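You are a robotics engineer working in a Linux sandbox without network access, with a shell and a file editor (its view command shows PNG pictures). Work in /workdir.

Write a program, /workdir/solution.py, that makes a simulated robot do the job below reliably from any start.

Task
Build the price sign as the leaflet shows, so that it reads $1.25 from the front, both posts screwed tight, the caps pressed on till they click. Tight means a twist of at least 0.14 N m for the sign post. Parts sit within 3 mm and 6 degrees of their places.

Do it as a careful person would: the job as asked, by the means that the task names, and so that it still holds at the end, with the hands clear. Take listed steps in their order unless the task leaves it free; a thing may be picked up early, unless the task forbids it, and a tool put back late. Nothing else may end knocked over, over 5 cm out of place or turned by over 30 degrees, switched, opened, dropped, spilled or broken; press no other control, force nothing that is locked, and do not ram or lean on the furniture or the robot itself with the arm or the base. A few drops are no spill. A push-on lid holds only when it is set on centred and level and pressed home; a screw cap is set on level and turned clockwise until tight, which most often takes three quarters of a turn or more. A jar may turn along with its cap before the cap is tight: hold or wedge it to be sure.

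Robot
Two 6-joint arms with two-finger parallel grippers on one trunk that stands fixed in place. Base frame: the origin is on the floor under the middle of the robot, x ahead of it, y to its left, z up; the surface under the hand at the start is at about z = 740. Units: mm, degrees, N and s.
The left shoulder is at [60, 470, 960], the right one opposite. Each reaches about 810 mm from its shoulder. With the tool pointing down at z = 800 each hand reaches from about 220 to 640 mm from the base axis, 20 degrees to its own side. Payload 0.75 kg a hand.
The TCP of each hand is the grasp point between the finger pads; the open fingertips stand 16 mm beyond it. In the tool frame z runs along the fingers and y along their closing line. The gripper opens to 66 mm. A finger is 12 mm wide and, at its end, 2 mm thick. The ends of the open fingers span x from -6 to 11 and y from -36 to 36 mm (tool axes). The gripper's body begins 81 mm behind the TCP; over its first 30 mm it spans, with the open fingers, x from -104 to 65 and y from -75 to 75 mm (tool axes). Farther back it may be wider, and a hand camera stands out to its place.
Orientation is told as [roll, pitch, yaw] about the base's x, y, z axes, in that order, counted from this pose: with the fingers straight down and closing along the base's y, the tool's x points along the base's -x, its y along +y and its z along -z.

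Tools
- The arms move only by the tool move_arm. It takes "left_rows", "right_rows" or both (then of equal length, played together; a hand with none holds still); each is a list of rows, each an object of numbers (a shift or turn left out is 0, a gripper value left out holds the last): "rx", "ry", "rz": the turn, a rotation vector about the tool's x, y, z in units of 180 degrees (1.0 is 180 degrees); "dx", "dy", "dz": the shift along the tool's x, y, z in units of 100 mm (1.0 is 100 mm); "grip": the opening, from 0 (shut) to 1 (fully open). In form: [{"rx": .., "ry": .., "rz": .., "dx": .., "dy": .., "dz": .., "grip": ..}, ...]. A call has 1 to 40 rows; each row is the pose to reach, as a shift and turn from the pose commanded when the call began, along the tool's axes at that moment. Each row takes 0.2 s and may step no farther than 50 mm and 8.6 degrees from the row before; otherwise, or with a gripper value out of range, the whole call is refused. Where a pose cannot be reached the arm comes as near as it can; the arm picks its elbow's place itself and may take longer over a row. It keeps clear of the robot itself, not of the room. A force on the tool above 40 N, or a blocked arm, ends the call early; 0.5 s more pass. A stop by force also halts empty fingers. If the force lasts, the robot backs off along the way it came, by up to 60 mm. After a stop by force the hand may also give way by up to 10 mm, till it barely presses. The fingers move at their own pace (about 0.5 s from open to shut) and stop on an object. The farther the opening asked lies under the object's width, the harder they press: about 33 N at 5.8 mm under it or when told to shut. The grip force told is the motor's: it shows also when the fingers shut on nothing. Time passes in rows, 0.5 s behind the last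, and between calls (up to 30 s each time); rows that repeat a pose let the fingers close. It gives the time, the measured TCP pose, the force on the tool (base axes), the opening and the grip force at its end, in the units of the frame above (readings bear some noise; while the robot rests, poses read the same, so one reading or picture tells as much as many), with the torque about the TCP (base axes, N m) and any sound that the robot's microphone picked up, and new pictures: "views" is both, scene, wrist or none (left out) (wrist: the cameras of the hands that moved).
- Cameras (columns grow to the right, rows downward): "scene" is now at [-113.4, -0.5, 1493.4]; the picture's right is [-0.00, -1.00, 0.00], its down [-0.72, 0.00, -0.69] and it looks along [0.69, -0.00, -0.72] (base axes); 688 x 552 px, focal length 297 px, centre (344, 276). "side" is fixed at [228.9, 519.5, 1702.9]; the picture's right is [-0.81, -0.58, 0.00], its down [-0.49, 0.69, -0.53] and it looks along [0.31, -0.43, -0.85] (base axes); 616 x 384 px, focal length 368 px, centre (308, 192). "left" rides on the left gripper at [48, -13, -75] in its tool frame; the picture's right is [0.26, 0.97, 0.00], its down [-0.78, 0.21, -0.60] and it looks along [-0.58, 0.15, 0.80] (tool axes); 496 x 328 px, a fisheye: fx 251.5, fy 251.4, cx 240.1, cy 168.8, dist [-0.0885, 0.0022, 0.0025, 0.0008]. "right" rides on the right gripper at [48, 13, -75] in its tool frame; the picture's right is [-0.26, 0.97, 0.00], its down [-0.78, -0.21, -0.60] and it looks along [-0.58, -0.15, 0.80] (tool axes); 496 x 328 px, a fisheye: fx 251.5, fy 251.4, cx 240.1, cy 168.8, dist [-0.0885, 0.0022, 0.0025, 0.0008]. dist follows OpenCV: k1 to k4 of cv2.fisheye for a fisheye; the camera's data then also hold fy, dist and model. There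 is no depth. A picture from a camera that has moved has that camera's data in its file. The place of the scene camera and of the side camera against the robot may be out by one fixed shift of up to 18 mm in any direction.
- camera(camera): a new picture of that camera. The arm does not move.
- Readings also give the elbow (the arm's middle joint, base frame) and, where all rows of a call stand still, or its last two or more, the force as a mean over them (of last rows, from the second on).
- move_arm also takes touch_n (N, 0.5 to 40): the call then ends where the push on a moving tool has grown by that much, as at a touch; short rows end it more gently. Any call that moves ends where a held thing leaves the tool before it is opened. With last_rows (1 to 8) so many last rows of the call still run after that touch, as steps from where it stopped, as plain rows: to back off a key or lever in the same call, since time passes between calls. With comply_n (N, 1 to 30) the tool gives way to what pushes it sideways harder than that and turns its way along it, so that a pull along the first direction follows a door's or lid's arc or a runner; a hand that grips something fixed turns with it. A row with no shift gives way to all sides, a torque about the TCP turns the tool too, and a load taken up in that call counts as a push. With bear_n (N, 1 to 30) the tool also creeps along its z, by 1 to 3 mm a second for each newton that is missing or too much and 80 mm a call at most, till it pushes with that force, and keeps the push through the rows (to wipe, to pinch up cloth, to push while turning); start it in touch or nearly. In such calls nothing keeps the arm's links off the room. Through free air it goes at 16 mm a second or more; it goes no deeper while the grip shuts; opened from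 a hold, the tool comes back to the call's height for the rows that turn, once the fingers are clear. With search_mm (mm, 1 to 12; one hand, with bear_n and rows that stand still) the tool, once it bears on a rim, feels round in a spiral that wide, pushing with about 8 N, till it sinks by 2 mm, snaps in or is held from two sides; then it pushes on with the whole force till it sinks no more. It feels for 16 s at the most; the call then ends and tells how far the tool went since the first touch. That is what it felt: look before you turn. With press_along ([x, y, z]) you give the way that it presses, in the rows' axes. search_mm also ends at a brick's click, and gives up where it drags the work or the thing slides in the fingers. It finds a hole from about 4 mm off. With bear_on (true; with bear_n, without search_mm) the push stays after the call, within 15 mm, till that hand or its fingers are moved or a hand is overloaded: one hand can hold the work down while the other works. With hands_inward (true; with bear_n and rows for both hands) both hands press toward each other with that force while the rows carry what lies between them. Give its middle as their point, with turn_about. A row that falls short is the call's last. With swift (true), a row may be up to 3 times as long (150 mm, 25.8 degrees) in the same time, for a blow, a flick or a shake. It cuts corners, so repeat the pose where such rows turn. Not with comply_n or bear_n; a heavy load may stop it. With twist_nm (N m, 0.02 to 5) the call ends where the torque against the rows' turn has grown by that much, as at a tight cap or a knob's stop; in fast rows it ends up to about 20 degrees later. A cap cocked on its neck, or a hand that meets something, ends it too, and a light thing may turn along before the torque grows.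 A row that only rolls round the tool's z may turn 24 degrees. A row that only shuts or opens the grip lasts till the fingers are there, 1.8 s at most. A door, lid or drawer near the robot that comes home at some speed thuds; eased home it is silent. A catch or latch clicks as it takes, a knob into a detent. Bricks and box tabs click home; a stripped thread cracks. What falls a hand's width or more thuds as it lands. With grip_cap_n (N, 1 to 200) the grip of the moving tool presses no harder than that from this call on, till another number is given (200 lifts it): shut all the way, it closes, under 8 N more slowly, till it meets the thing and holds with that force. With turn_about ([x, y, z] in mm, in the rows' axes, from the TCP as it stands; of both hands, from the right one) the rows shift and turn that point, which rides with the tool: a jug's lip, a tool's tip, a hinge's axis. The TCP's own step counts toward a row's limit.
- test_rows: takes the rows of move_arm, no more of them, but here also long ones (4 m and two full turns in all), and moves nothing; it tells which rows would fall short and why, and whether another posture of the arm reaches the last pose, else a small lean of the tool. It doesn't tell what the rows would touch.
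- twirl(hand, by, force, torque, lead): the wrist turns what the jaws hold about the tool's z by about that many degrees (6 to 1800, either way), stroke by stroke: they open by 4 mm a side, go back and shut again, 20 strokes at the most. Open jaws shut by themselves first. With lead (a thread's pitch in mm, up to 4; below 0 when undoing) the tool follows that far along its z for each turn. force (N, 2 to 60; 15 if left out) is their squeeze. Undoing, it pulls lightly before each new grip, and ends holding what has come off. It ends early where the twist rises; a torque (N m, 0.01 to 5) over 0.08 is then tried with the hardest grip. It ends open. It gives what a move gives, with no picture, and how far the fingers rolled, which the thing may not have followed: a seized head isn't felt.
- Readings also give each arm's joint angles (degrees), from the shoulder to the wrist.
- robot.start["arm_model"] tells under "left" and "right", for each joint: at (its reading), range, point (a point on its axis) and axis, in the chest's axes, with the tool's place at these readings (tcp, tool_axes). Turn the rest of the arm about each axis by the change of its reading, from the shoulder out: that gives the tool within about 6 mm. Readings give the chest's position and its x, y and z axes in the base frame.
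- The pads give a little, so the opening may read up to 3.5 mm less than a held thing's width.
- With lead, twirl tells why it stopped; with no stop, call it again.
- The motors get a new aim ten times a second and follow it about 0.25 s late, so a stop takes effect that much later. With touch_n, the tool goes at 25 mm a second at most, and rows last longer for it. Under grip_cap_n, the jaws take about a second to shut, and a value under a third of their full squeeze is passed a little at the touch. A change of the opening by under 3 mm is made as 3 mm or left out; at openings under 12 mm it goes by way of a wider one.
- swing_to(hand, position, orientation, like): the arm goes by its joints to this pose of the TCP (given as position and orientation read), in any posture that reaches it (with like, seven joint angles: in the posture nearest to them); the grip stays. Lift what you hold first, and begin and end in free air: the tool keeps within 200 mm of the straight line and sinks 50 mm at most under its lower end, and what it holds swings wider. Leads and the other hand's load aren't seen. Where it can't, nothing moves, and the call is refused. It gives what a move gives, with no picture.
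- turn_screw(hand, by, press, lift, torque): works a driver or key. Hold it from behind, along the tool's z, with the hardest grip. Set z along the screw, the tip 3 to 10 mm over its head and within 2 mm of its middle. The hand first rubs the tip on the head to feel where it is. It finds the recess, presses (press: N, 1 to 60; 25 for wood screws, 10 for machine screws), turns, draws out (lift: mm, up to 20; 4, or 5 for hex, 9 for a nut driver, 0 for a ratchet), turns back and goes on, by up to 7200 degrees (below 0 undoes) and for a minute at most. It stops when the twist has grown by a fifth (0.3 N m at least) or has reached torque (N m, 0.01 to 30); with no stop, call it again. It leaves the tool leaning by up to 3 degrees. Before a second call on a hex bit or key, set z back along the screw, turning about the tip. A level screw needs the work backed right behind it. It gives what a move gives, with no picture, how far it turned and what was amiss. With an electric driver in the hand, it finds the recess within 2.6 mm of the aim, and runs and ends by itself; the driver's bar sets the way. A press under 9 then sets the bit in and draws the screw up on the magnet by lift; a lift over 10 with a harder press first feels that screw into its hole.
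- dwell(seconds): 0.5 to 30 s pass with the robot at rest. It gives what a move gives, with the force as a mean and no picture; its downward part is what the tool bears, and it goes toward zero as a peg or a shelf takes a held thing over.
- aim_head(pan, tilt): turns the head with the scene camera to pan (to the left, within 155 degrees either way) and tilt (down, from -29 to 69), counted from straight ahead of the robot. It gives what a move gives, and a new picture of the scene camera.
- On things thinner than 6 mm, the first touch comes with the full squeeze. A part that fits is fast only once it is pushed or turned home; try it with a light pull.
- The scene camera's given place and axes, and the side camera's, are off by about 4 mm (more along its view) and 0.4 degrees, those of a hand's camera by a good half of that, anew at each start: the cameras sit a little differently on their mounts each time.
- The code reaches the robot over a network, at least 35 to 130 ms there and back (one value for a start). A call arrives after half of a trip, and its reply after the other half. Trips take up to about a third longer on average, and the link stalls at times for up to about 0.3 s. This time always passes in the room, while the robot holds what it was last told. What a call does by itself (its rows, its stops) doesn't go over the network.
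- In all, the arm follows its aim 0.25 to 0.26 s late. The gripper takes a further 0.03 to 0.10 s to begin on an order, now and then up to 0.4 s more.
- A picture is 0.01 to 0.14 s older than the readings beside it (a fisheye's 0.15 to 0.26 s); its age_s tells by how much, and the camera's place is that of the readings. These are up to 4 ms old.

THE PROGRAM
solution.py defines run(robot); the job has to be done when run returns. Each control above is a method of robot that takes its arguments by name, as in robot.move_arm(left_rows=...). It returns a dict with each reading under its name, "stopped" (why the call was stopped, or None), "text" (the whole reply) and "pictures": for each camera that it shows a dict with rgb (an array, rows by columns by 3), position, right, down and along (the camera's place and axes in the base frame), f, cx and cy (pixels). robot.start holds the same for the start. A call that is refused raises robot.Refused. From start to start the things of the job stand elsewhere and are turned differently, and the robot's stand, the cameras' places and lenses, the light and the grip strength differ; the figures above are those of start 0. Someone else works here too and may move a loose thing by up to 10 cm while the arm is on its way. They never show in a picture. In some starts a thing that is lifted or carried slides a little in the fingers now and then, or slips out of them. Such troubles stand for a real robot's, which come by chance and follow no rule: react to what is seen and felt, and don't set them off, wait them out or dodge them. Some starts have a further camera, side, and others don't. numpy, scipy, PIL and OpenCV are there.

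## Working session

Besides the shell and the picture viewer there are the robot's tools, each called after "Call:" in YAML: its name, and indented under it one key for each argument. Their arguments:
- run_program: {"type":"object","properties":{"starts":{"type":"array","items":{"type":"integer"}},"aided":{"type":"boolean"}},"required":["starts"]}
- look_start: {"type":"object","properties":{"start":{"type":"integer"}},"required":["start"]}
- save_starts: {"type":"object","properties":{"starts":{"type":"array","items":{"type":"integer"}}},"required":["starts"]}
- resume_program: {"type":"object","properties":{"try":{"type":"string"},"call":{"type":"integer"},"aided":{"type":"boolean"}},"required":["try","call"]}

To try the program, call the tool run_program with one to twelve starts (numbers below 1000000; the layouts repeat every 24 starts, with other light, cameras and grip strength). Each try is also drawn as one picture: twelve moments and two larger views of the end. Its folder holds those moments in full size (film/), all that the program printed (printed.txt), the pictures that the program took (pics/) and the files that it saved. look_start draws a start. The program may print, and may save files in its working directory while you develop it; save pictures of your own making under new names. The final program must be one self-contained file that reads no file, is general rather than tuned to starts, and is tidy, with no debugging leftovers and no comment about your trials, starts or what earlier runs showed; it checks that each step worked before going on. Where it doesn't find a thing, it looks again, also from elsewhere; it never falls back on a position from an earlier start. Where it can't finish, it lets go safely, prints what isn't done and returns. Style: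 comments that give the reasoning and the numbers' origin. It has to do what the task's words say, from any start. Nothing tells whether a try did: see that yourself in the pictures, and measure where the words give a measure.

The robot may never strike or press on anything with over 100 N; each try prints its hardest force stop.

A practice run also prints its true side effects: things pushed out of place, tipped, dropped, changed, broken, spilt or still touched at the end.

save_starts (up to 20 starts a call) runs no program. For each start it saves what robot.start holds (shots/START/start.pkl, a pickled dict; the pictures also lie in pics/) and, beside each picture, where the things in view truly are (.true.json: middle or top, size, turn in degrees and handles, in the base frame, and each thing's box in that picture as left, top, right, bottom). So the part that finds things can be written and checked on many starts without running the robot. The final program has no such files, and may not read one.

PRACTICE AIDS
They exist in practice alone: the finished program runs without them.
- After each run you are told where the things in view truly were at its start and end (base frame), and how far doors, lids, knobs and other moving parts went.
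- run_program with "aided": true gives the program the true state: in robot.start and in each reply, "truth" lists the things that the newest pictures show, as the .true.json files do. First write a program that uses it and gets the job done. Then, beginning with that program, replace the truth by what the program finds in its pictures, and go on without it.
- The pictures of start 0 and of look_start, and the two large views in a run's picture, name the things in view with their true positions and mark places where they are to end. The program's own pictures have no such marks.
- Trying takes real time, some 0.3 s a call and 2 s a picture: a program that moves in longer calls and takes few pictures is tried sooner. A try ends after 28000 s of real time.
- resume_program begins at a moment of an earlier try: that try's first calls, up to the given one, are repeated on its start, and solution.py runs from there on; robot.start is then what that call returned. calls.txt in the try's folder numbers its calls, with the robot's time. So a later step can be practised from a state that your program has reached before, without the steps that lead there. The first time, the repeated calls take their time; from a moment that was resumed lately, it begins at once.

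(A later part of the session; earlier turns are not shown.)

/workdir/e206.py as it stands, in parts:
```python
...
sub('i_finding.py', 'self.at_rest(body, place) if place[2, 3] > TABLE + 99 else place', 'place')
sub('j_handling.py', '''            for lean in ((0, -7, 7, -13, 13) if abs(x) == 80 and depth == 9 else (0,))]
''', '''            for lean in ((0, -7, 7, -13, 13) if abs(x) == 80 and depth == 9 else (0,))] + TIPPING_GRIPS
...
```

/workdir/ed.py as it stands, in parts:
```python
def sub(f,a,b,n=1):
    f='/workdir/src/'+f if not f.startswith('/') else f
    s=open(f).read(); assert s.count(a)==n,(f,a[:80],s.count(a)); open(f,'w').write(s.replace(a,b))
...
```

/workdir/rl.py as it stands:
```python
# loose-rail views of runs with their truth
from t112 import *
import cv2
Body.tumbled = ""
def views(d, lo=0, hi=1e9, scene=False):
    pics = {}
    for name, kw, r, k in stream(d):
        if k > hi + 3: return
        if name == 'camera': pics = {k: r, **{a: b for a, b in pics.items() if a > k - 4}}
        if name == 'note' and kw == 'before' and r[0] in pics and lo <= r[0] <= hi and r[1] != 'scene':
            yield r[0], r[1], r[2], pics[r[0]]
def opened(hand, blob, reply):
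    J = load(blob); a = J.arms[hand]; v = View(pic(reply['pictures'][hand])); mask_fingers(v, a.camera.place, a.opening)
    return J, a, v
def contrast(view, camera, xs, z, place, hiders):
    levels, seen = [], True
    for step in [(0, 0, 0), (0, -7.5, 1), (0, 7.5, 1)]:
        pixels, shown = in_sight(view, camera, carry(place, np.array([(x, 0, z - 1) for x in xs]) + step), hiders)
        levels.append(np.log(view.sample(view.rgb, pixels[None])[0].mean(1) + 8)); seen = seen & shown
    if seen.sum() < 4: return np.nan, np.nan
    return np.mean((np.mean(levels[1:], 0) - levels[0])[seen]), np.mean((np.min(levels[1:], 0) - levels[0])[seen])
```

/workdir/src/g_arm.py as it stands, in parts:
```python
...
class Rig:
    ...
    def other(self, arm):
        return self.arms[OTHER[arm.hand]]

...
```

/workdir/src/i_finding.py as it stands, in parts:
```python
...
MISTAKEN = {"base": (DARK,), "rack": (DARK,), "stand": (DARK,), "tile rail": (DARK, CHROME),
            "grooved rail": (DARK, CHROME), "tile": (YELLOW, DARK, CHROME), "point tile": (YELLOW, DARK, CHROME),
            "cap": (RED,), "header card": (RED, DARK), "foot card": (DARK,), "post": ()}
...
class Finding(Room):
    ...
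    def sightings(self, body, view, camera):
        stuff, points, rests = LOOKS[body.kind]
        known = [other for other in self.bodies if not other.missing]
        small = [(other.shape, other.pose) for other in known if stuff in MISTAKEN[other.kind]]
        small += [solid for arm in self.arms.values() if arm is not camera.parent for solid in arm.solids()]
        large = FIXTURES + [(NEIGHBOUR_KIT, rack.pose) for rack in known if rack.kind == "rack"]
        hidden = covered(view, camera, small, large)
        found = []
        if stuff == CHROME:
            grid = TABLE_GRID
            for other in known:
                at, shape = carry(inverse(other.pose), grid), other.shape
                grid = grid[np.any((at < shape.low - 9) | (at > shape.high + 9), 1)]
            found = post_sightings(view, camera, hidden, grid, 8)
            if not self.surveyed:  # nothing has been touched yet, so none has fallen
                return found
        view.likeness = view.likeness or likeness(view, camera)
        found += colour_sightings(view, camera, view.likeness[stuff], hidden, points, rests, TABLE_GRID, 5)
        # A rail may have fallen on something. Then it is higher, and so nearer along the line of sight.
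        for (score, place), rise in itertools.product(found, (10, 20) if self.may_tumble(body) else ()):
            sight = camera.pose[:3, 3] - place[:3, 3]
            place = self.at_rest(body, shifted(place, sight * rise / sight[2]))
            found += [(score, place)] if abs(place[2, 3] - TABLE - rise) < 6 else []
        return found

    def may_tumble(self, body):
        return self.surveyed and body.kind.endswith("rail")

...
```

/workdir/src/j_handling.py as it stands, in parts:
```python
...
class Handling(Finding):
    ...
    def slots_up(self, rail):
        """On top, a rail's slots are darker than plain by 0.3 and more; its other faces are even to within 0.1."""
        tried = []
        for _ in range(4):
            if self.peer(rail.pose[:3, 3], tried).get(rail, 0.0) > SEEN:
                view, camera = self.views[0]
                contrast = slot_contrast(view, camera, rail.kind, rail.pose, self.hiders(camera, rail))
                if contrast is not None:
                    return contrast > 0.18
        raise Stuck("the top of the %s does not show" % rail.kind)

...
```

```bash
cd /workdir && cat src/m_build.py src/n_job.py; cat bak/ex_raildrop.py
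```

```text
# ---------------------------------------------------------------------------
# The leaflet's steps. Each can be called again after a mishap and goes on from what has been done.
# ---------------------------------------------------------------------------

POST_SEAT, POST_LOOSE = 16.2, 5.1  # the foot's height when screwed down, and how much higher it stands before
TILE_SLOT_DEPTH, CARD_SLOT_DEPTH = 14.0, 11.0
ROLL_FROM, ROLL_TO = 160.0, -164.0  # the left wrist's range for a clockwise stroke
THREAD = 1440.0  # degrees from the first turn to the seat
TIGHT = 0.23  # N m; with the joints' friction a loose post reads up to 0.21, a tight one 0.27 and more
CAGE = 8.0  # an opening that leaves a card 2 mm on either side


class Building(Fitting):
    def __init__(self, robot):
        super().__init__(robot)
        self.base, self.tiles = None, {}
        self.chosen, self.turned, self.snapped = {}, collections.Counter(), {}

    def pick(self, kind, x):
        """Which of two equal parts goes to the stud at x: until one has been taken, the nearer that stands ready."""
        if (kind, x) not in self.chosen or self.chosen[kind, x].parent is None:
            self.chosen[kind, x] = min((body for body in self.all(kind) if body.parent is None), key=lambda body: (
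                body.lost, not upright(body.pose), length(gap(self.base.pose, body.pose)[:2])))
        return self.chosen[kind, x]

    def fetch_for(self, part, seat, errand):
        arm, grip, place = self.fetch(part, errand, footprint(self.base))
        seat.spin_like(place)
        return arm, grip

    def roll(self, arm, to, **options):
        """Rolls the wrist alone to a joint angle."""
        by = ROLL_SIGN[arm.hand] * (to - arm.q[5])
        count = int(abs(by) / 22) + 1
        return self.play(arm, [arm.command @ pose(R=rot_z(by * (i + 1) / count)) for i in range(count)], **options)

    def wind_back(self, arm, seat, hold):
        """Spins a post's seat, so that a tool at hold on the post has a whole stroke ahead of it."""
        q = arm.aim(seat.pose(POST_LOOSE) @ hold)
        if q is None:
            raise Stuck("the stud is out of reach")
        seat.place = seat.place @ pose(R=rot_z(-ROLL_SIGN[arm.hand] * (ROLL_FROM - q[5])))

    def post_seat(self, x):
        return Seat(self.base, (x, STUD_Y, POST_SEAT), STUD_TOP - POST_SEAT)

    def mount_post(self, x):
        post, seat, arm, grip = self.pick("post", x), self.post_seat(x), self.left, GRIPS["post"][0]
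        if post.parent is self.base:
            self.wind_back(arm, seat, grip.place)
            post.place = pose(post.place[:3, 3], seat.place[:3, :3])
            self.close_in(arm, post, grip)
        else:
            if arm.held is None and not self.riders(self.base):
                self.place_base(self.base)  # every look tells more about the arm's reach
            errand = Errand(spun("post", seat.pose(POST_LOOSE)), 35, ("left",), lambda grip: grip.pitch == 0)
            arm, grip = self.fetch_for(post, seat, errand)
            self.wind_back(arm, seat, inverse(post.place))
            self.bring(arm, seat)
            self.enter(arm, seat, seat.entry, 5, deeper=seat.entry - POST_LOOSE + 1)
            self.turned[post] = 0
        self.screw_down(arm, post, seat, grip)

    def screw_down(self, arm, post, seat, grip):
        """Strokes of the wrist, until the twist rises where the thread should end, and at once again in a new grip."""
        stops = 0
        for _ in range(16):
            if arm.held is None:
                self.clasp(arm, grip, "post")
                arm.held, arm.hold = post, grip
                self.belief.attach(post, arm)
            # A post that is off the wrist's axis would be levered; it is taken anew instead.
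            if length(post.place[:2, 2]) < np.radians(2.0) and length(carry(post.place, UP * 50)[:2]) < 2.5:
                start, stopped = arm.q[5], self.roll(arm, ROLL_TO, twist_nm=0.1)
                firm = arm.opening > grip.width - 6  # it may have rolled out of the pads
                stroke = (start - arm.q[5]) * (1 if firm else 0.5)
                self.turned[post] += stroke
                stops = (stops if stroke < 90 else 0) + 1 if firm and "torque" in (stopped or "") else 0
            self.relax(arm)
            height = np.clip(seat.miss(post)[2], 0, POST_LOOSE)
            self.let_go(arm, grip.opening)
            self.belief.put(post, self.base, seat.place @ pose(UP * height), sigmas((0.25, 0.25, 1.0), (0.3, 0.3, 0)))
            self.belief.loosen(self.base, on_table(self.base, 0.4, 0.2))
            if stops >= (2 if self.turned[post] > THREAD - 300 else 4) or self.turned[post] > 2 * THREAD:
                break
            self.roll(arm, ROLL_FROM)
            self.confirm(post, arm, self.other(arm))
            self.steer(arm, post.pose @ grip.place, 1.0, 1.0)
        self.back_off(arm, 80)  # if it is not down, the tightening will tell

    def tighten(self, x):
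        """The pads slip on the post's middle at about the twist that is asked; on its foot they bear twice that."""
        post, tried = self.pick("post", x), []
        for _ in range(3):
            arm, grip = self.foot_grip(post, tried)
            tried.append(grip.yaw)
            self.close_in(arm, post, grip)
            hold = inverse(post.pose) @ arm.pose

            def sweep(*angles):
                return [arm.aim(post.pose @ pose(R=rot_z(-angle)) @ hold) for angle in angles]

            self.clasp(arm, grip, "post's foot")
            self.follow(arm, sweep(*range(4, 29, 4)), 50, free=False)
            tight = self.reply[arm.hand + "_torque"][2] > TIGHT and arm.opening > grip.width - 5
            self.relax(arm)
            self.grip(arm, grip.opening)
            self.belief.loosen(self.base, on_table(self.base, 3.0, 1.5))
            self.back_off(arm, 65)
            self.confirm(post, arm)
            if tight and post.place[2, 3] < POST_SEAT + 2:
                self.belief.pin(post, self.post_seat(x).place, sigmas(0.2, (0.1, 0.1, 0)))
                return
        self.mount_post(x)
        raise Stuck("the post does not get tight")

    def foot_grip(self, post, tried):
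        """The joints' friction, which shows in the twist, differs with the posture; so each try takes a new one."""
        options = []
        for arm, yaw, pitch in itertools.product(self.arms.values(), range(0, 360, 15), (45, 52, 59)):
            grip = Grip((0, 0, 24), yaw, pitch, 3, 26, 22, 0)
            tools = [post.pose @ pose(R=rot_z(-angle)) @ grip.place for angle in (0, 15, 30)]
            ease = self.ease(arm, tools, self.obstacles(arm, [post], other_arm=False), grip.opening, post)
            if ease is not None and self.ease_of_taking(arm, post, post.pose, grip) is not None:
                used = sum(abs(wrap(yaw - old)) < 25 for old in tried)
                options.append((ease - abs(arm.aim(tools[1], 1)[3]) / 40 - 2 * used, arm, grip))
        if not options:
            raise Stuck("no hand reaches the post's foot")
        return max(options, key=lambda option: option[0])[1:]

    def rail_task(self, kind):
        rest = POST_FOOT if kind == "tile rail" else POST_SHOULDER
        seat = Seat(self.base, (0, STUD_Y, POST_SEAT + rest), POST_TOP - rest, (-STUD_X, STUD_X))
        return seat, Errand(spun(kind, seat.pose()), seat.entry + 22, suits=lambda grip: abs(grip.point[0]) <= 20)

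    def gather_rail(self, kind):
        """Brings a far rail within reach while there is still room to move it."""
        rail, errand = self.all(kind)[0], self.rail_task(kind)[1]
        self.turn_up(rail, footprint(self.base))
        for _ in range(2):
            if isinstance(rail.parent, Arm) or self.plan(rail, errand) is None:
                self.relocate(rail, footprint(self.base), errand)

    def placed(self, part, seat):
        """Whether a part that an earlier try has left in its seat is home; if not, it is taken out again."""
        if part.parent is not seat.parent:
            return False
        seat.spin_like(part.pose)
        self.peer(seat.pose()[:3, 3], [])
        home = self.is_home(part, seat)
        if home:
            self.fix_in(part, seat)
        return home

    def hang_rail(self, kind):
        rail, (seat, errand) = self.all(kind)[0], self.rail_task(kind)
        if self.placed(rail, seat):
            return
        self.turn_up(rail, footprint(self.base))
        arm, grip = self.fetch_for(rail, seat, errand)
        # The holding hand's camera sees the end that lies ahead of it; the other hand watches the end behind.
        self.bring(arm, seat, (STUD_X * np.sign(grip.place[0, 0]), 0, 0))
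        self.enter(arm, seat, seat.entry, 5)
        if kind == "tile rail":
            shoulder = POST_SHOULDER - POST_FOOT
            self.slide(arm, self.tool_for(arm, seat.pose(shoulder + HOVER)), 40, free=False)
            self.enter(arm, seat, shoulder, 5)
        self.slide(arm, self.tool_for(arm, seat.pose(-1.5)), 40, free=False)
        self.leave(arm, seat, grip.opening, 45)
        self.settle(rail, seat)

    def slot_in(self, kind, x, depth, ends=(0.0,)):
        """A seat in a rail that faces the front, whichever way round the rail hangs."""
        rail = self.all(kind)[0]
        seat = Seat(rail, (x, 0, RAIL_HEIGHT[kind] - depth), depth, ends)
        seat.place = pose(R=rot_z(180 * round(yaw_of(rail.place) / 180))) @ seat.place
        return seat

    def slot_tile(self, sign, x):
        tile, seat = self.tiles[sign], self.slot_in("tile rail", x, TILE_SLOT_DEPTH)
        if self.placed(tile, seat):
            return
        # The slot is only 1 mm longer than the tile, so a corner goes in first, a little short of the slot's end.
        # The lean also keeps a finger off the tile on the left; in the last slot, more would put the other on the post.
        lean = pose((-0.3, -0.3, 0), rot_y(2 if x == SLOT_X[-1] else 4))
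        arm, grip = self.fetch_for(tile, seat, Errand([seat.pose(seat.entry - 3) @ lean], 26, ("right",), play=0))
        self.bring(arm, seat, lean=lean)
        self.enter(arm, seat, seat.entry, 7, lean)
        self.leave(arm, seat, grip.width + 4, 35)
        self.settle(tile, seat)

    def press_cap(self, x):
        cap, rest = self.pick("cap", x), POST_SHOULDER + RAIL_HEIGHT["grooved rail"]
        seat = Seat(self.pick("post", x), (0, 0, rest), POST_TOP - rest)
        if cap.parent is not seat.parent:
            arm, grip = self.fetch_for(cap, seat, Errand(spun("cap", seat.pose(1)), 32))
            self.bring(arm, seat)
            self.enter(arm, seat, seat.entry, 4)
            clicks = self.clicks
            self.slide(arm, self.tool_for(arm, seat.pose(1.5)), 25, free=False)
            self.press(arm, 36)
            self.snapped[cap] = self.clicks > clicks
            self.leave(arm, seat, grip.opening, 40)
        # The cap may have slid up between the pads; on its top the fingers can press as hard as the arm may.
        for _ in range(2):
            self.snapped[cap] = self.snapped[cap] or self.press_on(cap, 0, 51)
        # One that is down after these pushes has clicked unheard.
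        seat.spin_like(cap.pose)
        if not self.is_home(cap, seat) and not self.snapped[cap]:
            raise Stuck("the cap does not click on")

    def header_seat(self):
        return self.slot_in("grooved rail", 0, CARD_SLOT_DEPTH, (-50, 50))

    def slot_header(self):
        card, seat = self.all("header card")[0], self.header_seat()
        if self.placed(card, seat):
            return
        arm, grip = self.fetch_for(card, seat, Errand([seat.pose(3)], 25))
        self.bring(arm, seat, (50 * np.sign(grip.place[0, 0]), 0, 0))
        self.enter(arm, seat, seat.entry, 6, deeper=seat.entry)
        self.relax(arm)
        hold = inverse(card.place)
        self.let_go(arm, CAGE)
        self.steady(arm, card, seat, hold)
        self.settle(card, seat)

    def steady(self, arm, card, seat, hold, leans=(0,)):
        """The header can lean by 6 degrees, but within 3 of plumb it rights itself. The fingers lead it through
        these leans and keep it at the last till it is at rest."""
        self.rest_in(card, seat)
        self.grip(arm, CAGE)
        for lean in leans:
            self.steer(arm, seat.pose() @ pose(R=rot_x(lean - gap(self.base.pose, seat.pose())[3])) @ hold, 1.0, 1.0)
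        self.call("dwell", seconds=1.0)
        self.grip(arm, 24)
        self.back_off(arm, 40)

    def right_header(self):
        """Leaning by 4 degrees, its middle would be 3 mm out of place. Each look measures the lean afresh."""
        card, seat, tried = self.all("header card")[0], self.header_seat(), []
        for tries in range(4):
            self.fix_in(card, seat)
            self.belief.loosen(card, spread_about(pose(UP * CARD_SLOT_DEPTH / 2), sigmas(0.1, (3.0, 0.1, 0.1))))
            if self.peer(carry(card.pose, (0, 0, 40)), tried).get(card, 0.0) < SEEN:
                self.confirm(card, *self.arms.values())
            lean = gap(self.base.pose, card.pose)[3]
            if abs(lean) < 3.0:
                return self.fix_in(card, seat)
            takings = self.takings(card, card.pose, Errand([], 0), 3)
            if not takings or tries == 3:
                raise Stuck("the header card leans")
            _, arm, grip = takings[0]
            self.close_in(arm, card, grip)
            # The rail may be tilted in its holes too. Led past the play of slots and fingers, the card levers it level.
            self.steady(arm, card, seat, grip.place, (-5 * np.sign(lean), 0))

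    def slot_foot_card(self):
        """Upright over this slot the gripper's bar would meet the header. So the card goes in leaning forward,
        as far as the slot's mouth lets it; then the front finger tips it up, and it drops."""
        card, lean, depth = self.all("foot card")[0], pose(R=rot_x(18.5)), 3.5
        seat = Seat(self.base, (0, FOOT_SLOT_Y, BASE_TOP - CARD_SLOT_DEPTH), CARD_SLOT_DEPTH)
        if self.placed(card, seat):
            return
        arm, _ = self.fetch_for(card, seat, Errand([seat.pose(seat.entry - depth) @ lean], 25))
        self.bring(arm, seat, lean=lean)
        self.enter(arm, seat, seat.entry, depth, lean)
        # Opened to 13 mm and leaning by 26 degrees, the front tip pushes 1 mm past upright and the rear finger is clear.
        tips = carry(inverse(card.place), (PAD_MIDDLE, 0, FINGERTIP))[2]
        tipped = self.tool_for(arm, seat.pose(seat.entry - 2.5) @ pose((0, 4.8, tips), rot_x(26)) @ pose(-tips * UP))
        arm.held = None
        self.rest_in(card, seat)
        self.slide(arm, tipped, 20, 13, free=False)
        self.back_off(arm, 40)
        self.grip(arm, FULL_OPENING)
        self.settle(card, seat)


# ---------------------------------------------------------------------------
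# The job: the steps in the leaflet's order, each tried again after a mishap.
# ---------------------------------------------------------------------------

KIT = ("rack", "stand", "base", "tile rail", "grooved rail", "cap", "cap", "post", "post")
TRIES = 6


class Job(Building):
    @property
    def mishaps(self):
        """Besides a failed step or a refused call, a fit to a poor picture may break down in its arithmetic."""
        return Stuck, self.robot.Refused, ValueError, cv2.error

    def steps(self):
        yield "finding the parts", self.survey
        yield "bringing the base within reach", lambda: self.place_base(self.base)
        for side, x in (("right", STUD_X), ("left", -STUD_X)):
            yield "screwing on the %s post" % side, functools.partial(self.mount_post, x)
        for side, x in (("right", STUD_X), ("left", -STUD_X)):
            yield "tightening the %s post" % side, functools.partial(self.tighten, x)
        yield "the tile rail", functools.partial(self.hang_rail, "tile rail")
        yield "bringing the grooved rail within reach", functools.partial(self.gather_rail, "grooved rail")
        for sign, x in zip(PRICE, SLOT_X):
            yield "the tile '%s'" % sign, functools.partial(self.slot_tile, sign, x)
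        yield "the grooved rail", functools.partial(self.hang_rail, "grooved rail")
        for side, x in (("right", STUD_X), ("left", -STUD_X)):
            yield "the %s cap" % side, functools.partial(self.press_cap, x)
        yield "the header card", self.slot_header
        yield "setting the header upright", self.right_header
        yield "the foot card", self.slot_foot_card
        yield "a last look at the header", self.right_header

    def survey(self):
        if self.base is None:
            for arm in self.arms.values():
                self.swing(arm, REST[arm.hand])
                self.calibrate_camera(arm)
            self.call("aim_head", pan=0, tilt=48)
            for kind in KIT:
                self.expect(kind)
            self.base = self.all("base")[0]
        self.find(24)
        lost = sorted({body.kind for body in self.bodies if body.lost})
        if lost:
            raise Stuck("not found: " + ", ".join(lost))
        self.tiles, self.surveyed = self.read_tiles(self.all("rack")[0]), True

    def get_clear(self):
        """After a mishap: notes what has slipped out, and takes both hands away from what they were at."""
        for arm in self.arms.values():
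            if arm.held is not None and not self.holds(arm):
                part, arm.held = arm.held, None
                self.belief.attach(part, None)
                part.lost = True
            if arm.held is not None:
                self.lift(arm)
            elif self.room(arm, arm.q, self.obstacles(arm, other_arm=False), 15) < 15:
                self.back_off(arm, 60)

    def attempt(self, name, step):
        """Does a step, after a mishap again from a new look at everything. Tells whether it is done."""
        for tries in range(TRIES):
            try:
                if tries:
                    self.get_clear()
                    self.look(*self.arms.values())
                if self.base is not None:
                    self.views = self.views if tries else []
                    self.find(14 if tries else 5)
                step()
                return True
            except self.mishaps as trouble:
                print("%s: %s" % (name, trouble))
        return False

    def finish(self):
        """Sets what is still held down on a free spot of the table and takes the hands clear."""
        for arm, _ in itertools.product(self.arms.values(), range(3)):
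            try:
                self.get_clear()
                if arm.held is not None:
                    self.relocate(arm.held, footprint(self.base))
                self.withdraw(arm)
            except self.mishaps as trouble:
                print("clearing the %s hand: %s" % (arm.hand, trouble))

    def work(self):
        steps = list(self.steps())
        try:
            while steps and self.attempt(*steps[0]):
                steps.pop(0)
        finally:
            self.finish()
            print("Not done: " + ", ".join(name for name, _ in steps) if steps else "The sign is built and reads " + PRICE)


def run(robot):
    Job(robot).work()

_set_down0, DROP = Handling.set_down, {}
def set_down(self, arm, grip, place):
    if DROP.pop('armed', None):
        rng = DROP.setdefault('rng', np.random.default_rng(int(abs(self.robot.start['left_position'][0]) * 1000)))
        q = arm.aim(self.tool_for(arm, shifted(place, 25 * UP)))
        up = self.line(arm, shifted(arm.pose, rng.choice((1, 25, 50, 75)) * UP) @ pose(R=rot_y(rng.uniform(-8, 8)) @ rot_x(rng.uniform(-5, 5))))
        if up: self.follow(arm, up, 80)
        if rng.random() < 0.4:
            path = self.route(arm, q, True) or self.route(arm, q, False)
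            if path and len(path) > 3: self.follow(arm, path[:len(path) // 3], 150)
        log('DROP at', arm.held.kind, arm.held.pose[:3, 3], arm.held.pose[:3, 2])
        self.grip(arm, 30); self.call('dwell', seconds=0.6); self.grip(arm, 0)
        r = self.robot.camera(camera='scene'); log('DROPPED', [(t['centre'], t['yaw'], t['tilt']) for t in r.get('truth') or [] if t['name'] == arm.held.kind])
        raise Stuck('dropped on purpose')
    return _set_down0(self, arm, grip, place)
Handling.set_down = set_down
_steps0 = Job.steps
def steps(self):
    s = list(_steps0(self)); yield s[0]; yield s[1]
    def job(kind, i):
        if DROP.get('n') != i: DROP['n'], DROP['armed'] = i, True
        self.relocate(self.all(kind)[0], footprint(self.base))
    for i, kind in enumerate(('tile rail', 'grooved rail') * 3):
        yield 'drop %d of the %s' % (i, kind), functools.partial(job, kind, i)
Job.steps = steps
run = dev_main(limit=900, tries=5)
```

```bash
cd /workdir && cat ed.py; cat t126.py; sed -n 1,119p src/i_finding.py
```

```text
def sub(f,a,b,n=1):
    f='/workdir/src/'+f if not f.startswith('/') else f
    s=open(f).read(); assert s.count(a)==n,(f,a[:80],s.count(a)); open(f,'w').write(s.replace(a,b))
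def cut(f,a,b,new):
    "replaces from the start of a up to (not including) b"
    f='/workdir/src/'+f; s=open(f).read(); assert s.count(a)==1,(f,a,s.count(a)); i=s.index(a); j=s.index(b,i+1) if b else len(s); open(f,'w').write(s[:i]+new+s[j:])
# replays the search for a dropped rail in recorded views
from rl import *
for arg in sys.argv[1:]:
  run,kind,lo,hi=arg.split(':'); d=glob.glob('runs/*_start'+run)[-1]; kind={'t':'tile rail','g':'grooved rail'}[kind]; last=None; print('==',arg)
  items=[]; J=None
  for name,kw,r,k in stream(d):
    if k>int(hi)+3: break
    if name=='camera' and int(lo)<=k<=int(hi): items.append([k,kw['camera'],r,last])
    if name=='note' and kw=='before':
        last=r[2]
        for it in items:
            if it[0]==r[0]: it[3]=r[2]
  for n,cam,reply,blob in items:
    t=[t for t in reply.get('truth') or [] if t['name']==kind]
    if cam=='scene':
        J=load(blob); v=View(pic(reply['pictures']['scene'])); camera=J.head
        for a in J.arms.values(): a.q=np.array(REST[a.hand]); a.refresh()
    else:
        J,a,v=opened(cam,blob,reply); camera=a.camera
    b=J.all(kind)[0]; b.lost=True; b.parent=None
    for a in J.arms.values(): a.held=None
    if cam!='scene': J.review([(v,camera)])
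    t0=time.time(); ok=J.search(b,v,camera); s=''
    if ok:
        c=carry(b.pose,(0,0,11)); m=J.belief.match(v,camera,b,J.hiders(camera,b)); con=slot_contrast(v,camera,kind,b.pose,J.hiders(camera,b))
        s='%s %s tilt %.1f share %.2f con %s'%(b.tumbled,c.round(),np.degrees(np.arccos(min(1,b.pose[2,2]))),m.share if m else 0,con and round(con,2))
        if t: s+=' err %s %.0f'%((c-t[0]['centre']).round(),(yaw_of(b.pose)-t[0]['yaw']+90)%180-90)
    print(n,cam[0],'(%d,%d)'%(t[0]['centre'][2],t[0]['tilt']) if t else '-',[o.kind for o in J.bodies if o.lost and o is not b] or '',s,'%.0fs'%(time.time()-t0))
# ---------------------------------------------------------------------------
# Finding things: colours say where a thing may be, its edges whether it is there.
# ---------------------------------------------------------------------------

# The table between the robot's deck, the leaflets, the neighbouring kit and the wall.
TABLE_GRID = np.array(list(itertools.product(np.arange(205, 745, 4.0), np.arange(-480, 700, 4.0), [TABLE])))


def likeness(view, camera):
    """For each stuff a picture that tells from 0 to 1 how much a pixel looks like it.
    Colours count against the table's, which takes out the light's strength and cast."""
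    pixels = view.project(carry(inverse(camera.pose), TABLE_GRID[::23]))
    u, v = np.round(pixels[view.sees(pixels)]).astype(int).T
    smooth = cv2.GaussianBlur(view.rgb, (0, 0), 0.8) + 8
    table = smooth[v, u][smooth[v, u, 0] > 1.1 * smooth[v, u, 2]]  # wood is the only large thing redder than blue
    r, g, b = np.log(smooth / (np.median(table, 0) if len(table) else 128)).transpose(2, 0, 1)
    blue, red, yellow = ramp(b - r, 0.65, 0.95), ramp(r - g, 0.25, 0.55), ramp(g - b, 0.3, 0.6)
    grey = np.maximum(ramp(b - r, 0.1, 0.25) * ramp(-r, 0.1, 0.3), ramp(-g, 0.55, 0.85))
    # Unlike the walls and the table's glare, which are as grey, a fallen post is narrow.
    silver = ramp(cv2.morphologyEx(b - r, cv2.MORPH_TOPHAT, np.ones((27, 27))), 0.1, 0.22) * ramp(r, -0.5, -0.25)
    return {BLUE: blue, RED: red, YELLOW: yellow, DARK: grey * (1 - blue) * (1 - red), CHROME: silver * (1 - blue)}


def covered(view, camera, small, large):
    """The pixels on which these solids are seen, with a margin."""
    mask, back = np.zeros((view.height, view.width), np.uint8), inverse(camera.pose)
    for shape, place in small:
        points = carry(back @ place, shape.skin)
        points = points[unit(points)[:, 2] > 0.3]
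        if len(points):
            cv2.fillConvexPoly(mask, cv2.convexHull(np.round(view.project(points)).astype(np.int32)), 1)
    rows, columns = np.mgrid[0:view.height:4, 0:view.width:4]
    far = view.rays(np.c_[columns.ravel(), rows.ravel()] + 1.5) * 2000
    for shape, place in large:
        there = inverse(back @ place)
        hidden = shape.hides(there[:3, 3], carry(there, far), 0).reshape(rows.shape)
        mask |= np.kron(hidden, np.ones((4, 4), np.uint8))[:view.height, :view.width]
    return (cv2.dilate(mask, np.ones((5, 5), np.uint8)) > 0) | ~view.usable


UNSEEN = 0.3  # what a hidden point counts, between the 0 of a wrong look and the 1 of the right one


def peaks(scores, places, most):
    """The best few (score, place) that lie apart."""
    found = []
    while len(found) < most and scores.max(initial=0) > 0.42:
        found.append((scores.max(), places[scores.argmax()]))
        scores = np.where(length(places - found[-1][1]) < 25, 0, scores)
    return found


def colour_sightings(view, camera, like, hidden, points, rests, grid, most):
    """The few (score, pose) at which a thing's points fall best on its colour. rests are the ways in which
    it may lie at the origin, grid the places to try."""
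    back = inverse(camera.pose)
    image = cv2.GaussianBlur(np.where(hidden, UNSEEN, like).astype(np.float32), (0, 0), 0.8)
    wide = cv2.dilate(image, np.ones((7, 7), np.uint8))

    def values(image, P):
        P = carry(back, P)
        return np.where(P[..., 2] > 20, view.sample(image, view.project(P)), UNSEEN).mean(1)

    found, kept = [], []
    for rest in rests:
        turned = carry(rest, points)
        places = grid[np.concatenate([values(wide, part[:, None] + turned[:6]) > 0.5 for part in np.array_split(grid, 4)])]
        if len(places):
            places = places[::len(places) // 8000 + 1]
            scores = values(image, places[:, None] + turned)
            found += [(score, shifted(rest, at)) for score, at in peaks(scores, places, most)]
    for score, place in sorted(found, key=lambda item: -item[0]):
        if len(kept) < most and all(length(carry(place, points) - carry(other, points)).mean() > 12 for _, other in kept):
            kept.append((score, place))
    return kept


def post_sightings(view, camera, hidden, grid, most):
    """A standing post mirrors the table: the few (score, pose) at which its sides fall best on edges."""
    level = np.log(cv2.GaussianBlur(view.rgb, (0, 0), 0.7) + 12)
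    du, dv = (cv2.Sobel(level, cv2.CV_32F, *order, scale=1 / 8) for order in ((1, 0), (0, 1)))
    # For each of twelve directions, where an edge runs that way rather than across it.
    edges = np.array([cv2.dilate(ramp(length(c * du + s * dv) - 1.5 * length(c * dv - s * du), 0.005, 0.04), np.ones((2, 2)))
                      for c, s in zip(np.cos(np.arange(12) * np.pi / 12), np.sin(np.arange(12) * np.pi / 12))])
    edges[:, hidden] = UNSEEN
    back = inverse(camera.pose)
    grid = grid[view.sees(view.project(carry(back, grid + 20 * UP))) & (carry(back, grid)[:, 2] > 20)]
    side, scores = unit(np.cross(UP, grid - camera.pose[:3, 3])), np.zeros(len(grid))
    rows = SHAPES["post"].rounds[::4, 2:4]
    for radius, z in rows:
        ends = [view.project(carry(back, grid + s * radius * side + z * UP)) for s in (-1, 1)]
        direction = np.round(np.arctan2(*(ends[1] - ends[0]).T[::-1]) * 12 / np.pi).astype(int) % 12
        for u, v in (np.ceil(end).astype(int).T for end in ends):
            scores += edges[direction, v.clip(0, view.height - 1), u.clip(0, view.width - 1)] / (2 * len(rows))
    return [(score, pose(at)) for score, at in peaks(scores, grid, most)]


def scattered(points):
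    return np.random.default_rng(0).permutation(points)[:90]


def turns(angles):
    return [pose(R=rot_z(angle)) for angle in angles]


# A post that has fallen over rests on the upper edge of its foot and on its tip.
FALLEN = pose((0, 0, 16.4), rot_y(94.9))


def resting(place):
    """The nearest pose in which a thing stands on the table or, if it is not upright, lies there as a fallen post."""
    if upright(place):
        return standing(*place[:2, 3], yaw_of(place))
    return standing(*place[:2, 3], yaw_of(place @ inverse(FALLEN))) @ FALLEN


# For each kind: its stuff, points that show this stuff, and how it may rest on the table.
# The rack and the stand, which face the robot, are known by the plain rims of the tiles and of the red card in them.
LOOKS = {
```

```bash
cd /workdir && cat src/rec.py; cat mk.py; cat src/k_site.py | head -60
```

```text
# ---- development only ----
import pickle, zlib, time, traceback, os, base64, sys, io
np.set_printoptions(precision=2, suppress=True, linewidth=220)
LOG = open('log.txt', 'w')
def log(*a):
    print(*a, file=LOG); LOG.flush()
class TimeUp(Exception): pass
class Recorder:
    def __init__(s, robot, n=0, limit=1e9):
        s._r = robot; s.start = robot.start; s.Refused = robot.Refused; s.n = n; s.clock = 0; s.truth = {}; s.limit = limit
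        s.file = open('log.pk', 'wb'); s.keep('start', {}, robot.start)
    def keep(s, name, kw, r):
        r = dict(r)
        if r.get('pictures'): r['pictures'] = {k: dict(p, rgb=cv2.imencode('.png', np.asarray(p['rgb']), [cv2.IMWRITE_PNG_COMPRESSION, 1])[1]) for k, p in r['pictures'].items()}
        pickle.dump((name, kw, r, s.n), s.file); s.file.flush()
    def note(s, tag, data): pickle.dump(('note', tag, data, s.n), s.file)
    def __getattr__(s, name):
        f = getattr(s._r, name)
        def g(**kw):
            if s.clock > s.limit: raise TimeUp()
            s.n += 1
            try: r = f(**kw)
            except s.Refused as e: log(f'  #{s.n} REFUSED {name}', str(e)[:300]); s.n -= REFUSED_NOT_COUNTED; raise
            s.keep(name, kw, r); s.clock = r.get('clock', s.clock)
            if name == 'camera':
                for t in r.get('truth') or []: s.truth[t['name'], round(t['centre'][0] / 8), round(t['centre'][1] / 8)] = (s.n, t)
            opts = {k: v for k, v in kw.items() if not k.endswith('_rows') and k not in ('like', 'position', 'orientation', 'seconds', 'camera')}
            known = ('clock', 'left_', 'right_', 'chest', 'head pan', 'truth', 'left joints allow', 'right joints allow', 'taken', 'stops so far')
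            extra = ' / '.join(l for l in r['text'].split('\n') if not l.startswith(known))[:500]
            if r.get('stopped') or extra or (opts and name not in ('swing_to', 'aim_head')):
                h = kw.get('hand', 'left' if 'left_rows' in kw else 'right')
                log(f'  #{s.n} t={s.clock} {name} {h} {opts} -> p{r.get(h + "_position")} F{r.get(h + "_contact_force")} T{r.get(h + "_torque")} w{r.get(h + "_grip_width")} |', extra)
            return r
        return g
REFUSED_NOT_COUNTED = 0
def dev_draw(view, outlines, scale=2, gamma=0.7):
    im = (255 * (view.rgb[..., ::-1] / 255) ** gamma).astype(np.uint8)
    im = cv2.resize(im, None, fx=scale, fy=scale, interpolation=cv2.INTER_CUBIC)
    for o, good in outlines:
        if not len(o.pixels): continue
        ok = (o.weights * (np.abs(o.offsets) < 1.0)).max(1) > 0.15
        for p, g in zip(o.pixels, ok):
            cv2.circle(im, tuple(np.round(((p + .5) * scale - .5) * 16).astype(int)), 11, ((0, 255, 0) if g else (255, 0, 255)) if good else (255, 255, 0), -1, cv2.LINE_AA, 4)
    return im[::-1, ::-1] if view.dist is not None else im
def dev_state(job):
    return dict(arms={h: (a.q.copy(), a.opening, a.pose.copy(), a.camera.pose.copy()) for h, a in job.arms.items()},
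                bodies=[(b.kind, b.pose.copy(), b.lost, getattr(b.parent, 'hand', None) or (job.bodies.index(b.parent) if b.parent else None)) for b in job.bodies])
SHORT = {'tile rail': 'Trail', 'grooved rail': 'Grail', 'point tile': 'pt', 'header card': 'head', 'foot card': 'foot'}
def dev_pickle(job):
    ids = {id(v): ('g', k) for k, v in globals().items() if isinstance(v, type) and v.__module__ == Body.__module__}
    ids.update({id(v): ('s', k) for k, v in SHAPES.items()}); ids[id(job.robot)] = ('r', 0); ids[id(job.views)] = ('v', 0)
    class P(pickle.Pickler):
        def persistent_id(self, o): return ids.get(id(o))
    reply = job.reply; job.reply = {k: v for k, v in reply.items() if k != 'pictures'}
    f = io.BytesIO(); P(f).dump(job); job.reply = reply
    return f.getvalue()
def dev_dump(job, tag):
    os.makedirs('ck', exist_ok=True); r = job.robot
    open(f'ck/{r.n:04d}_{"".join(c if c.isalnum() else "_" for c in tag)}.pkl', 'wb').write(dev_pickle(job))
def dev_load(robot, blob):
    class U(pickle.Unpickler):
        def persistent_load(self, k): return globals()[k[1]] if k[0] == 'g' else SHAPES[k[1]] if k[0] == 's' else robot if k[0] == 'r' else []
    return U(io.BytesIO(blob)).load()
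def trace(cls, name, before=None, after=None):
    f = getattr(cls, name)
    def say(mark, self, g, *a, **k):
        try: log(f' {mark}{name} #{self.robot.n} t={self.robot.clock}', g(self, *a, **k))
        except Exception as e: log('trace failed', name, repr(e))
    def g(self, *a, **k):
        if before: say('>', self, before, *a, **k)
        out = f(self, *a, **k)
        if after: say('<', self, after, out, *a, **k)
        return out
    setattr(cls, name, g)
def truth_of(R, part, far=30):
    c = carry(part.pose, (part.shape.low + part.shape.high) / 2); key = part.kind.split()[-1]
    ts = [(n, t) for n, t in R.robot.truth.values() if length(np.array(t['centre']) - c) < far and t['name'].endswith(key)]
    if not ts: return f'est {c.round(1)}'
    n, t = max(ts, key=lambda x: (x[0], -length(np.array(x[1]['centre']) - c)))
    return f"est {c.round(1)} true@{n} {t['centre']} yaw {t['yaw']} tilt {t['tilt']}"
def f2(v): return '[' + ' '.join('%.2f' % x for x in np.ravel(v)) + ']'
def dev_patch():
    study0, picture0, enter0 = Room.study, Room.picture, Fitting.enter
    def study(self, view, camera):
        t = time.process_time(); r = self.robot; name = getattr(camera.parent, 'hand', 'scene'); n = getattr(view, 'n', r.n)
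        if KEEP_BELIEFS: r.note('before', (n, name, zlib.compress(dev_pickle(self), 1)))
        out = study0(self, view, camera)
        log(f'    look #{n} {name[0]}:', ', '.join(f'{SHORT.get(b.kind, b.kind)}{"*" * isinstance(b.parent, Arm)} {m.share:.2f}/{len(m.outline.pixels)} d{length(m.moved[:3]):.1f}' for b, m in out.items()))
        os.makedirs('dbg', exist_ok=True); cv2.imwrite(f'dbg/{n:04d}_{name}.jpg', dev_draw(view, [(m.outline, m.share >= SEEN) for m in out.values()]))
        r.note('look', (n, name, dev_state(self)))
        return out
    def picture(self, arm):
        v = picture0(self, arm); v.n = self.robot.n; return v
    def enter(self, arm, seat, rim, depth, *a, **k):
        SEAT[:] = [seat]; log(f' >enter #{self.robot.n} t={self.robot.clock}', arm.hand, arm.held.kind, rim, depth)
        try: return enter0(self, arm, seat, rim, depth, *a, **k)
        finally: SEAT.clear()
    Room.study, Room.picture, Fitting.enter = study, picture, enter
    def wrap_it(f, name):
        def g(self, a, *x, **k):
            out = f(self, a, *x, **k)
            if SEAT and a.held: log(f'     {"nudge" if k.get("push") is not None else "slide" if name == "follow" else name} #{self.robot.n}', f2(SEAT[0].miss(a.held)), 'sd', f2(np.sqrt(np.diag(self.belief.doubt(a.held, SEAT[0].parent)))[:3]) if name == 'check_hold' else '', 'F', self.reply[a.hand + '_contact_force'], 'w', a.opening)
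            return out
        return g
    for name, cls in (('follow', Rig), ('check_hold', Handling)): setattr(cls, name, wrap_it(getattr(cls, name), name))
    trace(Siting, 'pull', lambda R, b, st, sp: (int(sp[0, 0]), st[0], st[-1], len(st)), lambda R, o, b, st, sp: (o, state_of(b.pose)))
    trace(Finding, 'search', None, lambda R, o, b, v, c: (b.kind, o, truth_of(R, b) if o else ''))
    trace(Finding, 'peer', lambda R, p, *a: p)
    trace(Finding, 'read_tiles', None, lambda R, o, r: {k: (t.place[0, 3].round(), t.place[1, 3].round()) for k, t in o.items()})
    trace(Handling, 'take', lambda R, a, p, g: (a.hand, p.kind, g.point, g.yaw, g.pitch, truth_of(R, p)), lambda R, o, a, p, g: (a.opening, f2(gap(pose(), p.place @ g.place))))
    trace(Handling, 'set_down', lambda R, a, g, p: (a.hand, a.held.kind, state_of(p)))
    trace(Handling, 'clasp', None, lambda R, o, a, g, w: (w, a.opening, R.reply[a.hand + '_grasp_force']))
    trace(Building, 'roll', None, lambda R, o, a, to, **k: (round(to), a.q[5].round(1), o, a.pose[:3, 3], a.opening))
    trace(Building, 'foot_grip', None, lambda R, o, p, t: (o[0].hand, o[1].yaw, o[1].pitch, truth_of(R, p), dict((k.kind, round(v)) for k, v in R.turned.items() if k is p)))
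    trace(Fitting, 'watch', None, lambda R, o, w, t, p: (R.other(w).pose[:3, 3] - p, R.other(w).pose[:3, 2]))
    trace(Fitting, 'is_home', None, lambda R, o, p, s: (p.kind, o, f2(s.miss(p)), truth_of(R, p)))
    trace(Fitting, 'press', lambda R, a, f: (a.hand, f, a.pose[:3, 3], R.reply[a.hand + '_contact_force']), lambda R, o, a, f: (o, a.pose[:3, 3]))
    trace(Fitting, 'press_on', lambda R, p, x, f: (p.kind, x, f))
    trace(Rig, 'relax', lambda R, a: (a.hand, a.q, 'F', R.reply[a.hand + '_contact_force'], 'T', R.reply[a.hand + '_torque'], 'w', a.opening))
    trace(Rig, 'anchor', lambda R, a: (a.hand, a.q), lambda R, o, a: a.q)
    trace(Job, 'get_clear', lambda R: [(b.kind, b.pose[:3, 3].round()) for b in R.bodies if b.lost])
SEAT, KEEP_BELIEFS, RESUME = [], True, None
def dev_main(limit=1400, tries=3, skip=(), last=None):
    def run(robot):
        global TRIES, print
        TRIES = tries; dev_patch(); r = Recorder(robot, RESUME[0] if RESUME else 0, limit); report = []; say = print
        def print(*a, file=None):
            if file: return say(*a, file=file)
            e = sys.exc_info()[1]; where = ' '.join(f.name for f in traceback.extract_tb(e.__traceback__)[1:] if f.name != 'g') if e else ''
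            log(f'!! #{r.n} t={r.clock}', *a, '@', where); report.append(' '.join(map(str, a))[:90])
        try:
            R = dev_load(r, RESUME[1]) if RESUME else Job(r)
            for i, (name, step) in enumerate(R.steps()):
                if i < getattr(R, 'dev_step', 0) or any(s in name for s in skip): continue
                R.dev_step = i; dev_dump(R, name); log(f'== {name} #{r.n} t={r.clock} cpu={time.process_time():.0f}')
                if not R.attempt(name, step):
                    report.append('FAILED ' + name); log('FAILED', name)
                    if i < 4 or any(a.held for a in R.arms.values()): break
                if last and last in name: break
            log(f'== finish #{r.n} t={r.clock}'); R.finish()
            for b in R.bodies: log('   end', b.kind, f2(gap(R.base.pose, b.pose)), truth_of(R, b))
        except Exception as e: log(traceback.format_exc()); report.append('EXC ' + repr(e)[:100])
        say(f't={r.clock}', '; '.join(report))
    return run
# mk.py 'dev_main args' [checkpoint.pkl]: development solution.py ;  mk.py final
import sys, base64, zlib
from dev import source
s = source()
if sys.argv[1] != 'final':
    s += open('/workdir/src/rec.py').read()
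    if len(sys.argv) > 2:
        s += "RESUME = (%d, zlib.decompress(base64.b64decode(%r)))\n" % (int(sys.argv[2].split('/')[-1][:4]), base64.b64encode(zlib.compress(open(sys.argv[2], 'rb').read())))
    s += open(sys.argv[1]).read() if sys.argv[1].endswith('.py') else 'run = dev_main(%s)\n' % sys.argv[1]
open('/workdir/solution.py', 'w').write(s); compile(s, 'solution.py', 'exec'); print(len(s))
# ---------------------------------------------------------------------------
# Bringing the base to where both arms can work on it. It is too wide for the fingers,
# so it is slid over the table by its studs.
# ---------------------------------------------------------------------------

# The left arm must stand upright over both studs, and the right one must face the slots.
SITE = (355.0, 118.0, -28.0)
STUDS = np.array([(-STUD_X, STUD_Y), (STUD_X, STUD_Y)])
BASE_HALF = np.array([132.0, 47.5])
FRICTION_RADIUS = 131.0  # the base rubs on its corners; this decides how it swings behind a stud
SLIDING_FORCE = 9.0
REGRIP_COST, CLEARING_COST = 200.0, 400.0  # in mm of sliding


def on_base(states, points):
    """Where points of the base lie for each of its states (x, y, yaw)."""
    c, s = np.cos(np.radians(states[:, 2:3])), np.sin(np.radians(states[:, 2:3]))
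    x, y = np.asarray(points, float).T
    return np.stack([states[:, 0:1] + c * x - s * y, states[:, 1:2] + s * x + c * y], -1)


def from_base(states, points):
    """For each state of the base, how far each point lies from it."""
    c, s = np.cos(np.radians(states[:, 2:3])), np.sin(np.radians(states[:, 2:3]))
    x, y = points[:, 0] - states[:, 0:1], points[:, 1] - states[:, 1:2]
    return np.hypot(np.maximum(np.abs(c * x + s * y) - BASE_HALF[0], 0),
                    np.maximum(np.abs(c * y - s * x) - BASE_HALF[1], 0))


BASE_CORNERS = BASE_HALF * [(1, 1), (1, -1), (-1, -1), (-1, 1)]


def upright_span(arm):
    """How far from its shoulder a stud may be for the arm to rise straight off the post on it, which takes
    the TCP to 190 mm over the table. The arm's errors change this by about 10 mm."""
    shoulder = SHOULDER[arm.hand][:2]
    way = unit(on_base(np.array([SITE]), STUDS)[0, 1] - shoulder)
    return next((span for span in range(578, 562, -1)
                 if reserve(arm.aim(pose((*(shoulder + (span + 1) * way), TABLE + 190), tool_axes()), 1)) >= 0), 562)


def site_reserve(states, span):
    """By how many mm a state of the base is within what the later steps need."""
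    left = span - length(on_base(states, STUDS) - SHOULDER["left"][:2]).max(1)
    wrists = on_base(states, [(x, STUD_Y - 141) for x in SLOT_X[::4]])  # the right one's, pitched by 45 degrees
    right = 548 - length(wrists - SHOULDER["right"][:2]).max(1)  # the screwing draws the base up to 18 mm away
    deck = on_base(states, BASE_CORNERS)[..., 0].min(1) - 200
    return np.min([left, right, deck, 2 * (20 - np.abs(wrap(states[:, 2] - SITE[2])))], 0)


def slides():
    """Short pulls at either stud: the stud, the pull's length, and, in the base's frame,
    the base's step (x, y, yaw) and the force that it takes (x, y)."""
    found = []
    for stud, reach, angle in itertools.product((0, 1), (24.0, 9.0), np.radians(COMPASS)):
        across = np.array([-STUDS[stud, 1], STUDS[stud, 0]])
        pull = reach * np.array([np.cos(angle), np.sin(angle)])
        # Dry friction: the base turns by the pull's moment over the friction radius squared.
        force = np.linalg.solve(np.eye(2) + np.outer(across, across) / FRICTION_RADIUS ** 2, pull)
        yaw = np.degrees(across @ force / FRICTION_RADIUS ** 2)
```

```bash
cd /workdir && cat > e207.py <<'EOF'
from ed import sub, cut
sub('j_handling.py', '''        """On top, a rail's slots are darker than plain by 0.3 and more; its other faces are even to within 0.1."""
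        tried = []
        for _ in range(4):
''', '''        """On top, a rail's slots are darker than plain by 0.3 and more; its other faces are even to within 0.1."""
        tried = []
        for _ in range(5):
''')
sub('j_handling.py', '''                if contrast is not None:
                    return contrast > 0.18
''', '''                if contrast is not None and not 0.13 < contrast < 0.25:
                    return contrast > 0.2
''')
sub('i_finding.py', '''        small = [(other.shape, other.pose) for other in known if stuff in MISTAKEN[other.kind]]
''', '''        small = [(other.shape, other.pose) for other in known
                 if stuff in MISTAKEN[other.kind] and not (other.kind == "base" and self.may_tumble(body))]
''')
EOF
python e207.py && grep -n "DROP\|^!!\|FAILED" runs/034_start228/log.txt | cut -c1-200 | head -30; grep -n "<search" runs/034_start228/log.txt | cut -c1-120 | tail -22
```

```text
69:DROP at tile rail [ 398.31 -182.75  797.57] [-0.07  0.08  0.99]
70:DROPPED [([402.0, -196.0, 750.0], -129.0, 0)]
71:!! #159 t=226.2 drop 0 of the tile rail: dropped on purpose @ job relocate set_down
97:DROP at grooved rail [ 459.89 -181.1   784.26] [-0.   -0.01  1.  ]
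98:DROPPED [([454.0, -189.0, 751.0], -77.0, 0)]
99:!! #207 t=297.2 drop 1 of the grooved rail: dropped on purpose @ job relocate set_down
125:DROP at tile rail [312.64 -13.75 894.2 ] [-0.04 -0.04  1.  ]
127:DROPPED [([307.0, -15.0, 770.0], 24.0, 2)]
128:!! #257 t=368.9 drop 2 of the tile rail: dropped on purpose @ job relocate set_down
173:!! #302 t=463.1 drop 2 of the tile rail: the tile rail is not found @ job relocate ways_to_take
218:!! #347 t=550.8 drop 2 of the tile rail: the tile rail is not found @ job relocate ways_to_take
263:!! #392 t=649.3 drop 2 of the tile rail: the tile rail is not found @ job relocate ways_to_take
308:!! #437 t=738.5 drop 2 of the tile rail: the tile rail is not found @ job relocate ways_to_take
309:FAILED drop 2 of the tile rail
330:DROP at grooved rail [ 298.01 -122.7   837.04] [0.08 0.07 0.99]
332:DROPPED [([277.0, -140.0, 751.0], -63.0, 0)]
333:!! #469 t=790.4 drop 3 of the grooved rail: dropped on purpose @ job relocate set_down
302: <search #431 t=727.4 ('tile rail', False, '')
305: <search #434 t=733.1 ('tile rail', False, '')
311: <search #440 t=745.2 ('tile rail', False, '')
314: <search #443 t=751.4 ('tile rail', False, '')
317: <search #446 t=756.6 ('tile rail', False, '')
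320: <search #449 t=762.6 ('tile rail', False, '')
337: <search #473 t=793.5 ('tile rail', False, '')
338: <search #473 t=793.5 ('tile rail', False, '')
339: <search #473 t=793.5 ('grooved rail', True, 'est [ 281.7 -131.6  751.2] true@473 [277.0, -140.0, 751.0] yaw -63.0 t
342: <search #476 t=805.6 ('tile rail', False, '')
343: <search #479 t=815.3 ('tile rail', False, '')
346: <search #482 t=821.4 ('tile rail', False, '')
349: <search #485 t=826.6 ('tile rail', False, '')
352: <search #488 t=832.5 ('tile rail', False, '')
355: <search #491 t=838.9 ('tile rail', False, '')
358: <search #494 t=844.8 ('tile rail', False, '')
361: <search #497 t=850.4 ('tile rail', False, '')
364: <search #500 t=856.4 ('tile rail', False, '')
367: <search #503 t=862.1 ('tile rail', False, '')
370: <search #506 t=867.9 ('tile rail', False, '')
373: <search #509 t=873.8 ('tile rail', False, '')
376: <search #512 t=880.8 ('tile rail', False, '')
```

```bash
cd /workdir && export OMP_NUM_THREADS=1 && (timeout 500 python t126.py 228:t:258:300 > /tmp/a.txt 2>&1 & timeout 500 python t126.py 181:g:1:1 > /tmp/b.txt 2>&1; wait); cat /tmp/a.txt /tmp/b.txt | cut -c1-170
```

```text
== 228:t:258:300
260 l (770,2)   without slots [296. -16. 772.] tilt 2.4 share 0.67 con None err [-11.  -1.   2.] 2 7s
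261 r (770,2)   10s
263 s (770,2)   without slots [308.  -8. 771.] tilt 2.6 share 0.91 con 1.35 err [1. 7. 1.] -0 5s
266 l (770,2)   on its side [311.  -7. 768.] tilt 1.6 share 0.83 con 1.16 err [ 4.  8. -2.] 2 13s
269 l (770,2)   11s
272 l (770,2)   without slots [311.  -8. 771.] tilt 2.6 share 0.91 con 1.68 err [4. 7. 1.] -0 10s
275 r (770,2)   8s
278 r (770,2)   without slots [312.  -8. 771.] tilt 2.5 share 0.90 con 1.21 err [5. 7. 1.] 0 10s
281 l (770,2)   7s
284 r (770,2)   6s
287 l (770,2)   without slots [310.  -8. 771.] tilt 2.1 share 0.92 con 0.46 err [3. 7. 1.] -0 11s
290 r (770,2)   without slots [313.  -9. 772.] tilt 1.7 share 0.87 con 1.26 err [6. 6. 2.] -1 9s
293 r (770,2)   7s
296 r (770,2)   without slots [311.  -8. 770.] tilt 1.9 share 0.87 con 1.19 err [4. 7. 0.] -0 11s
299 l (770,2)   4s
== 181:g:1:1
```

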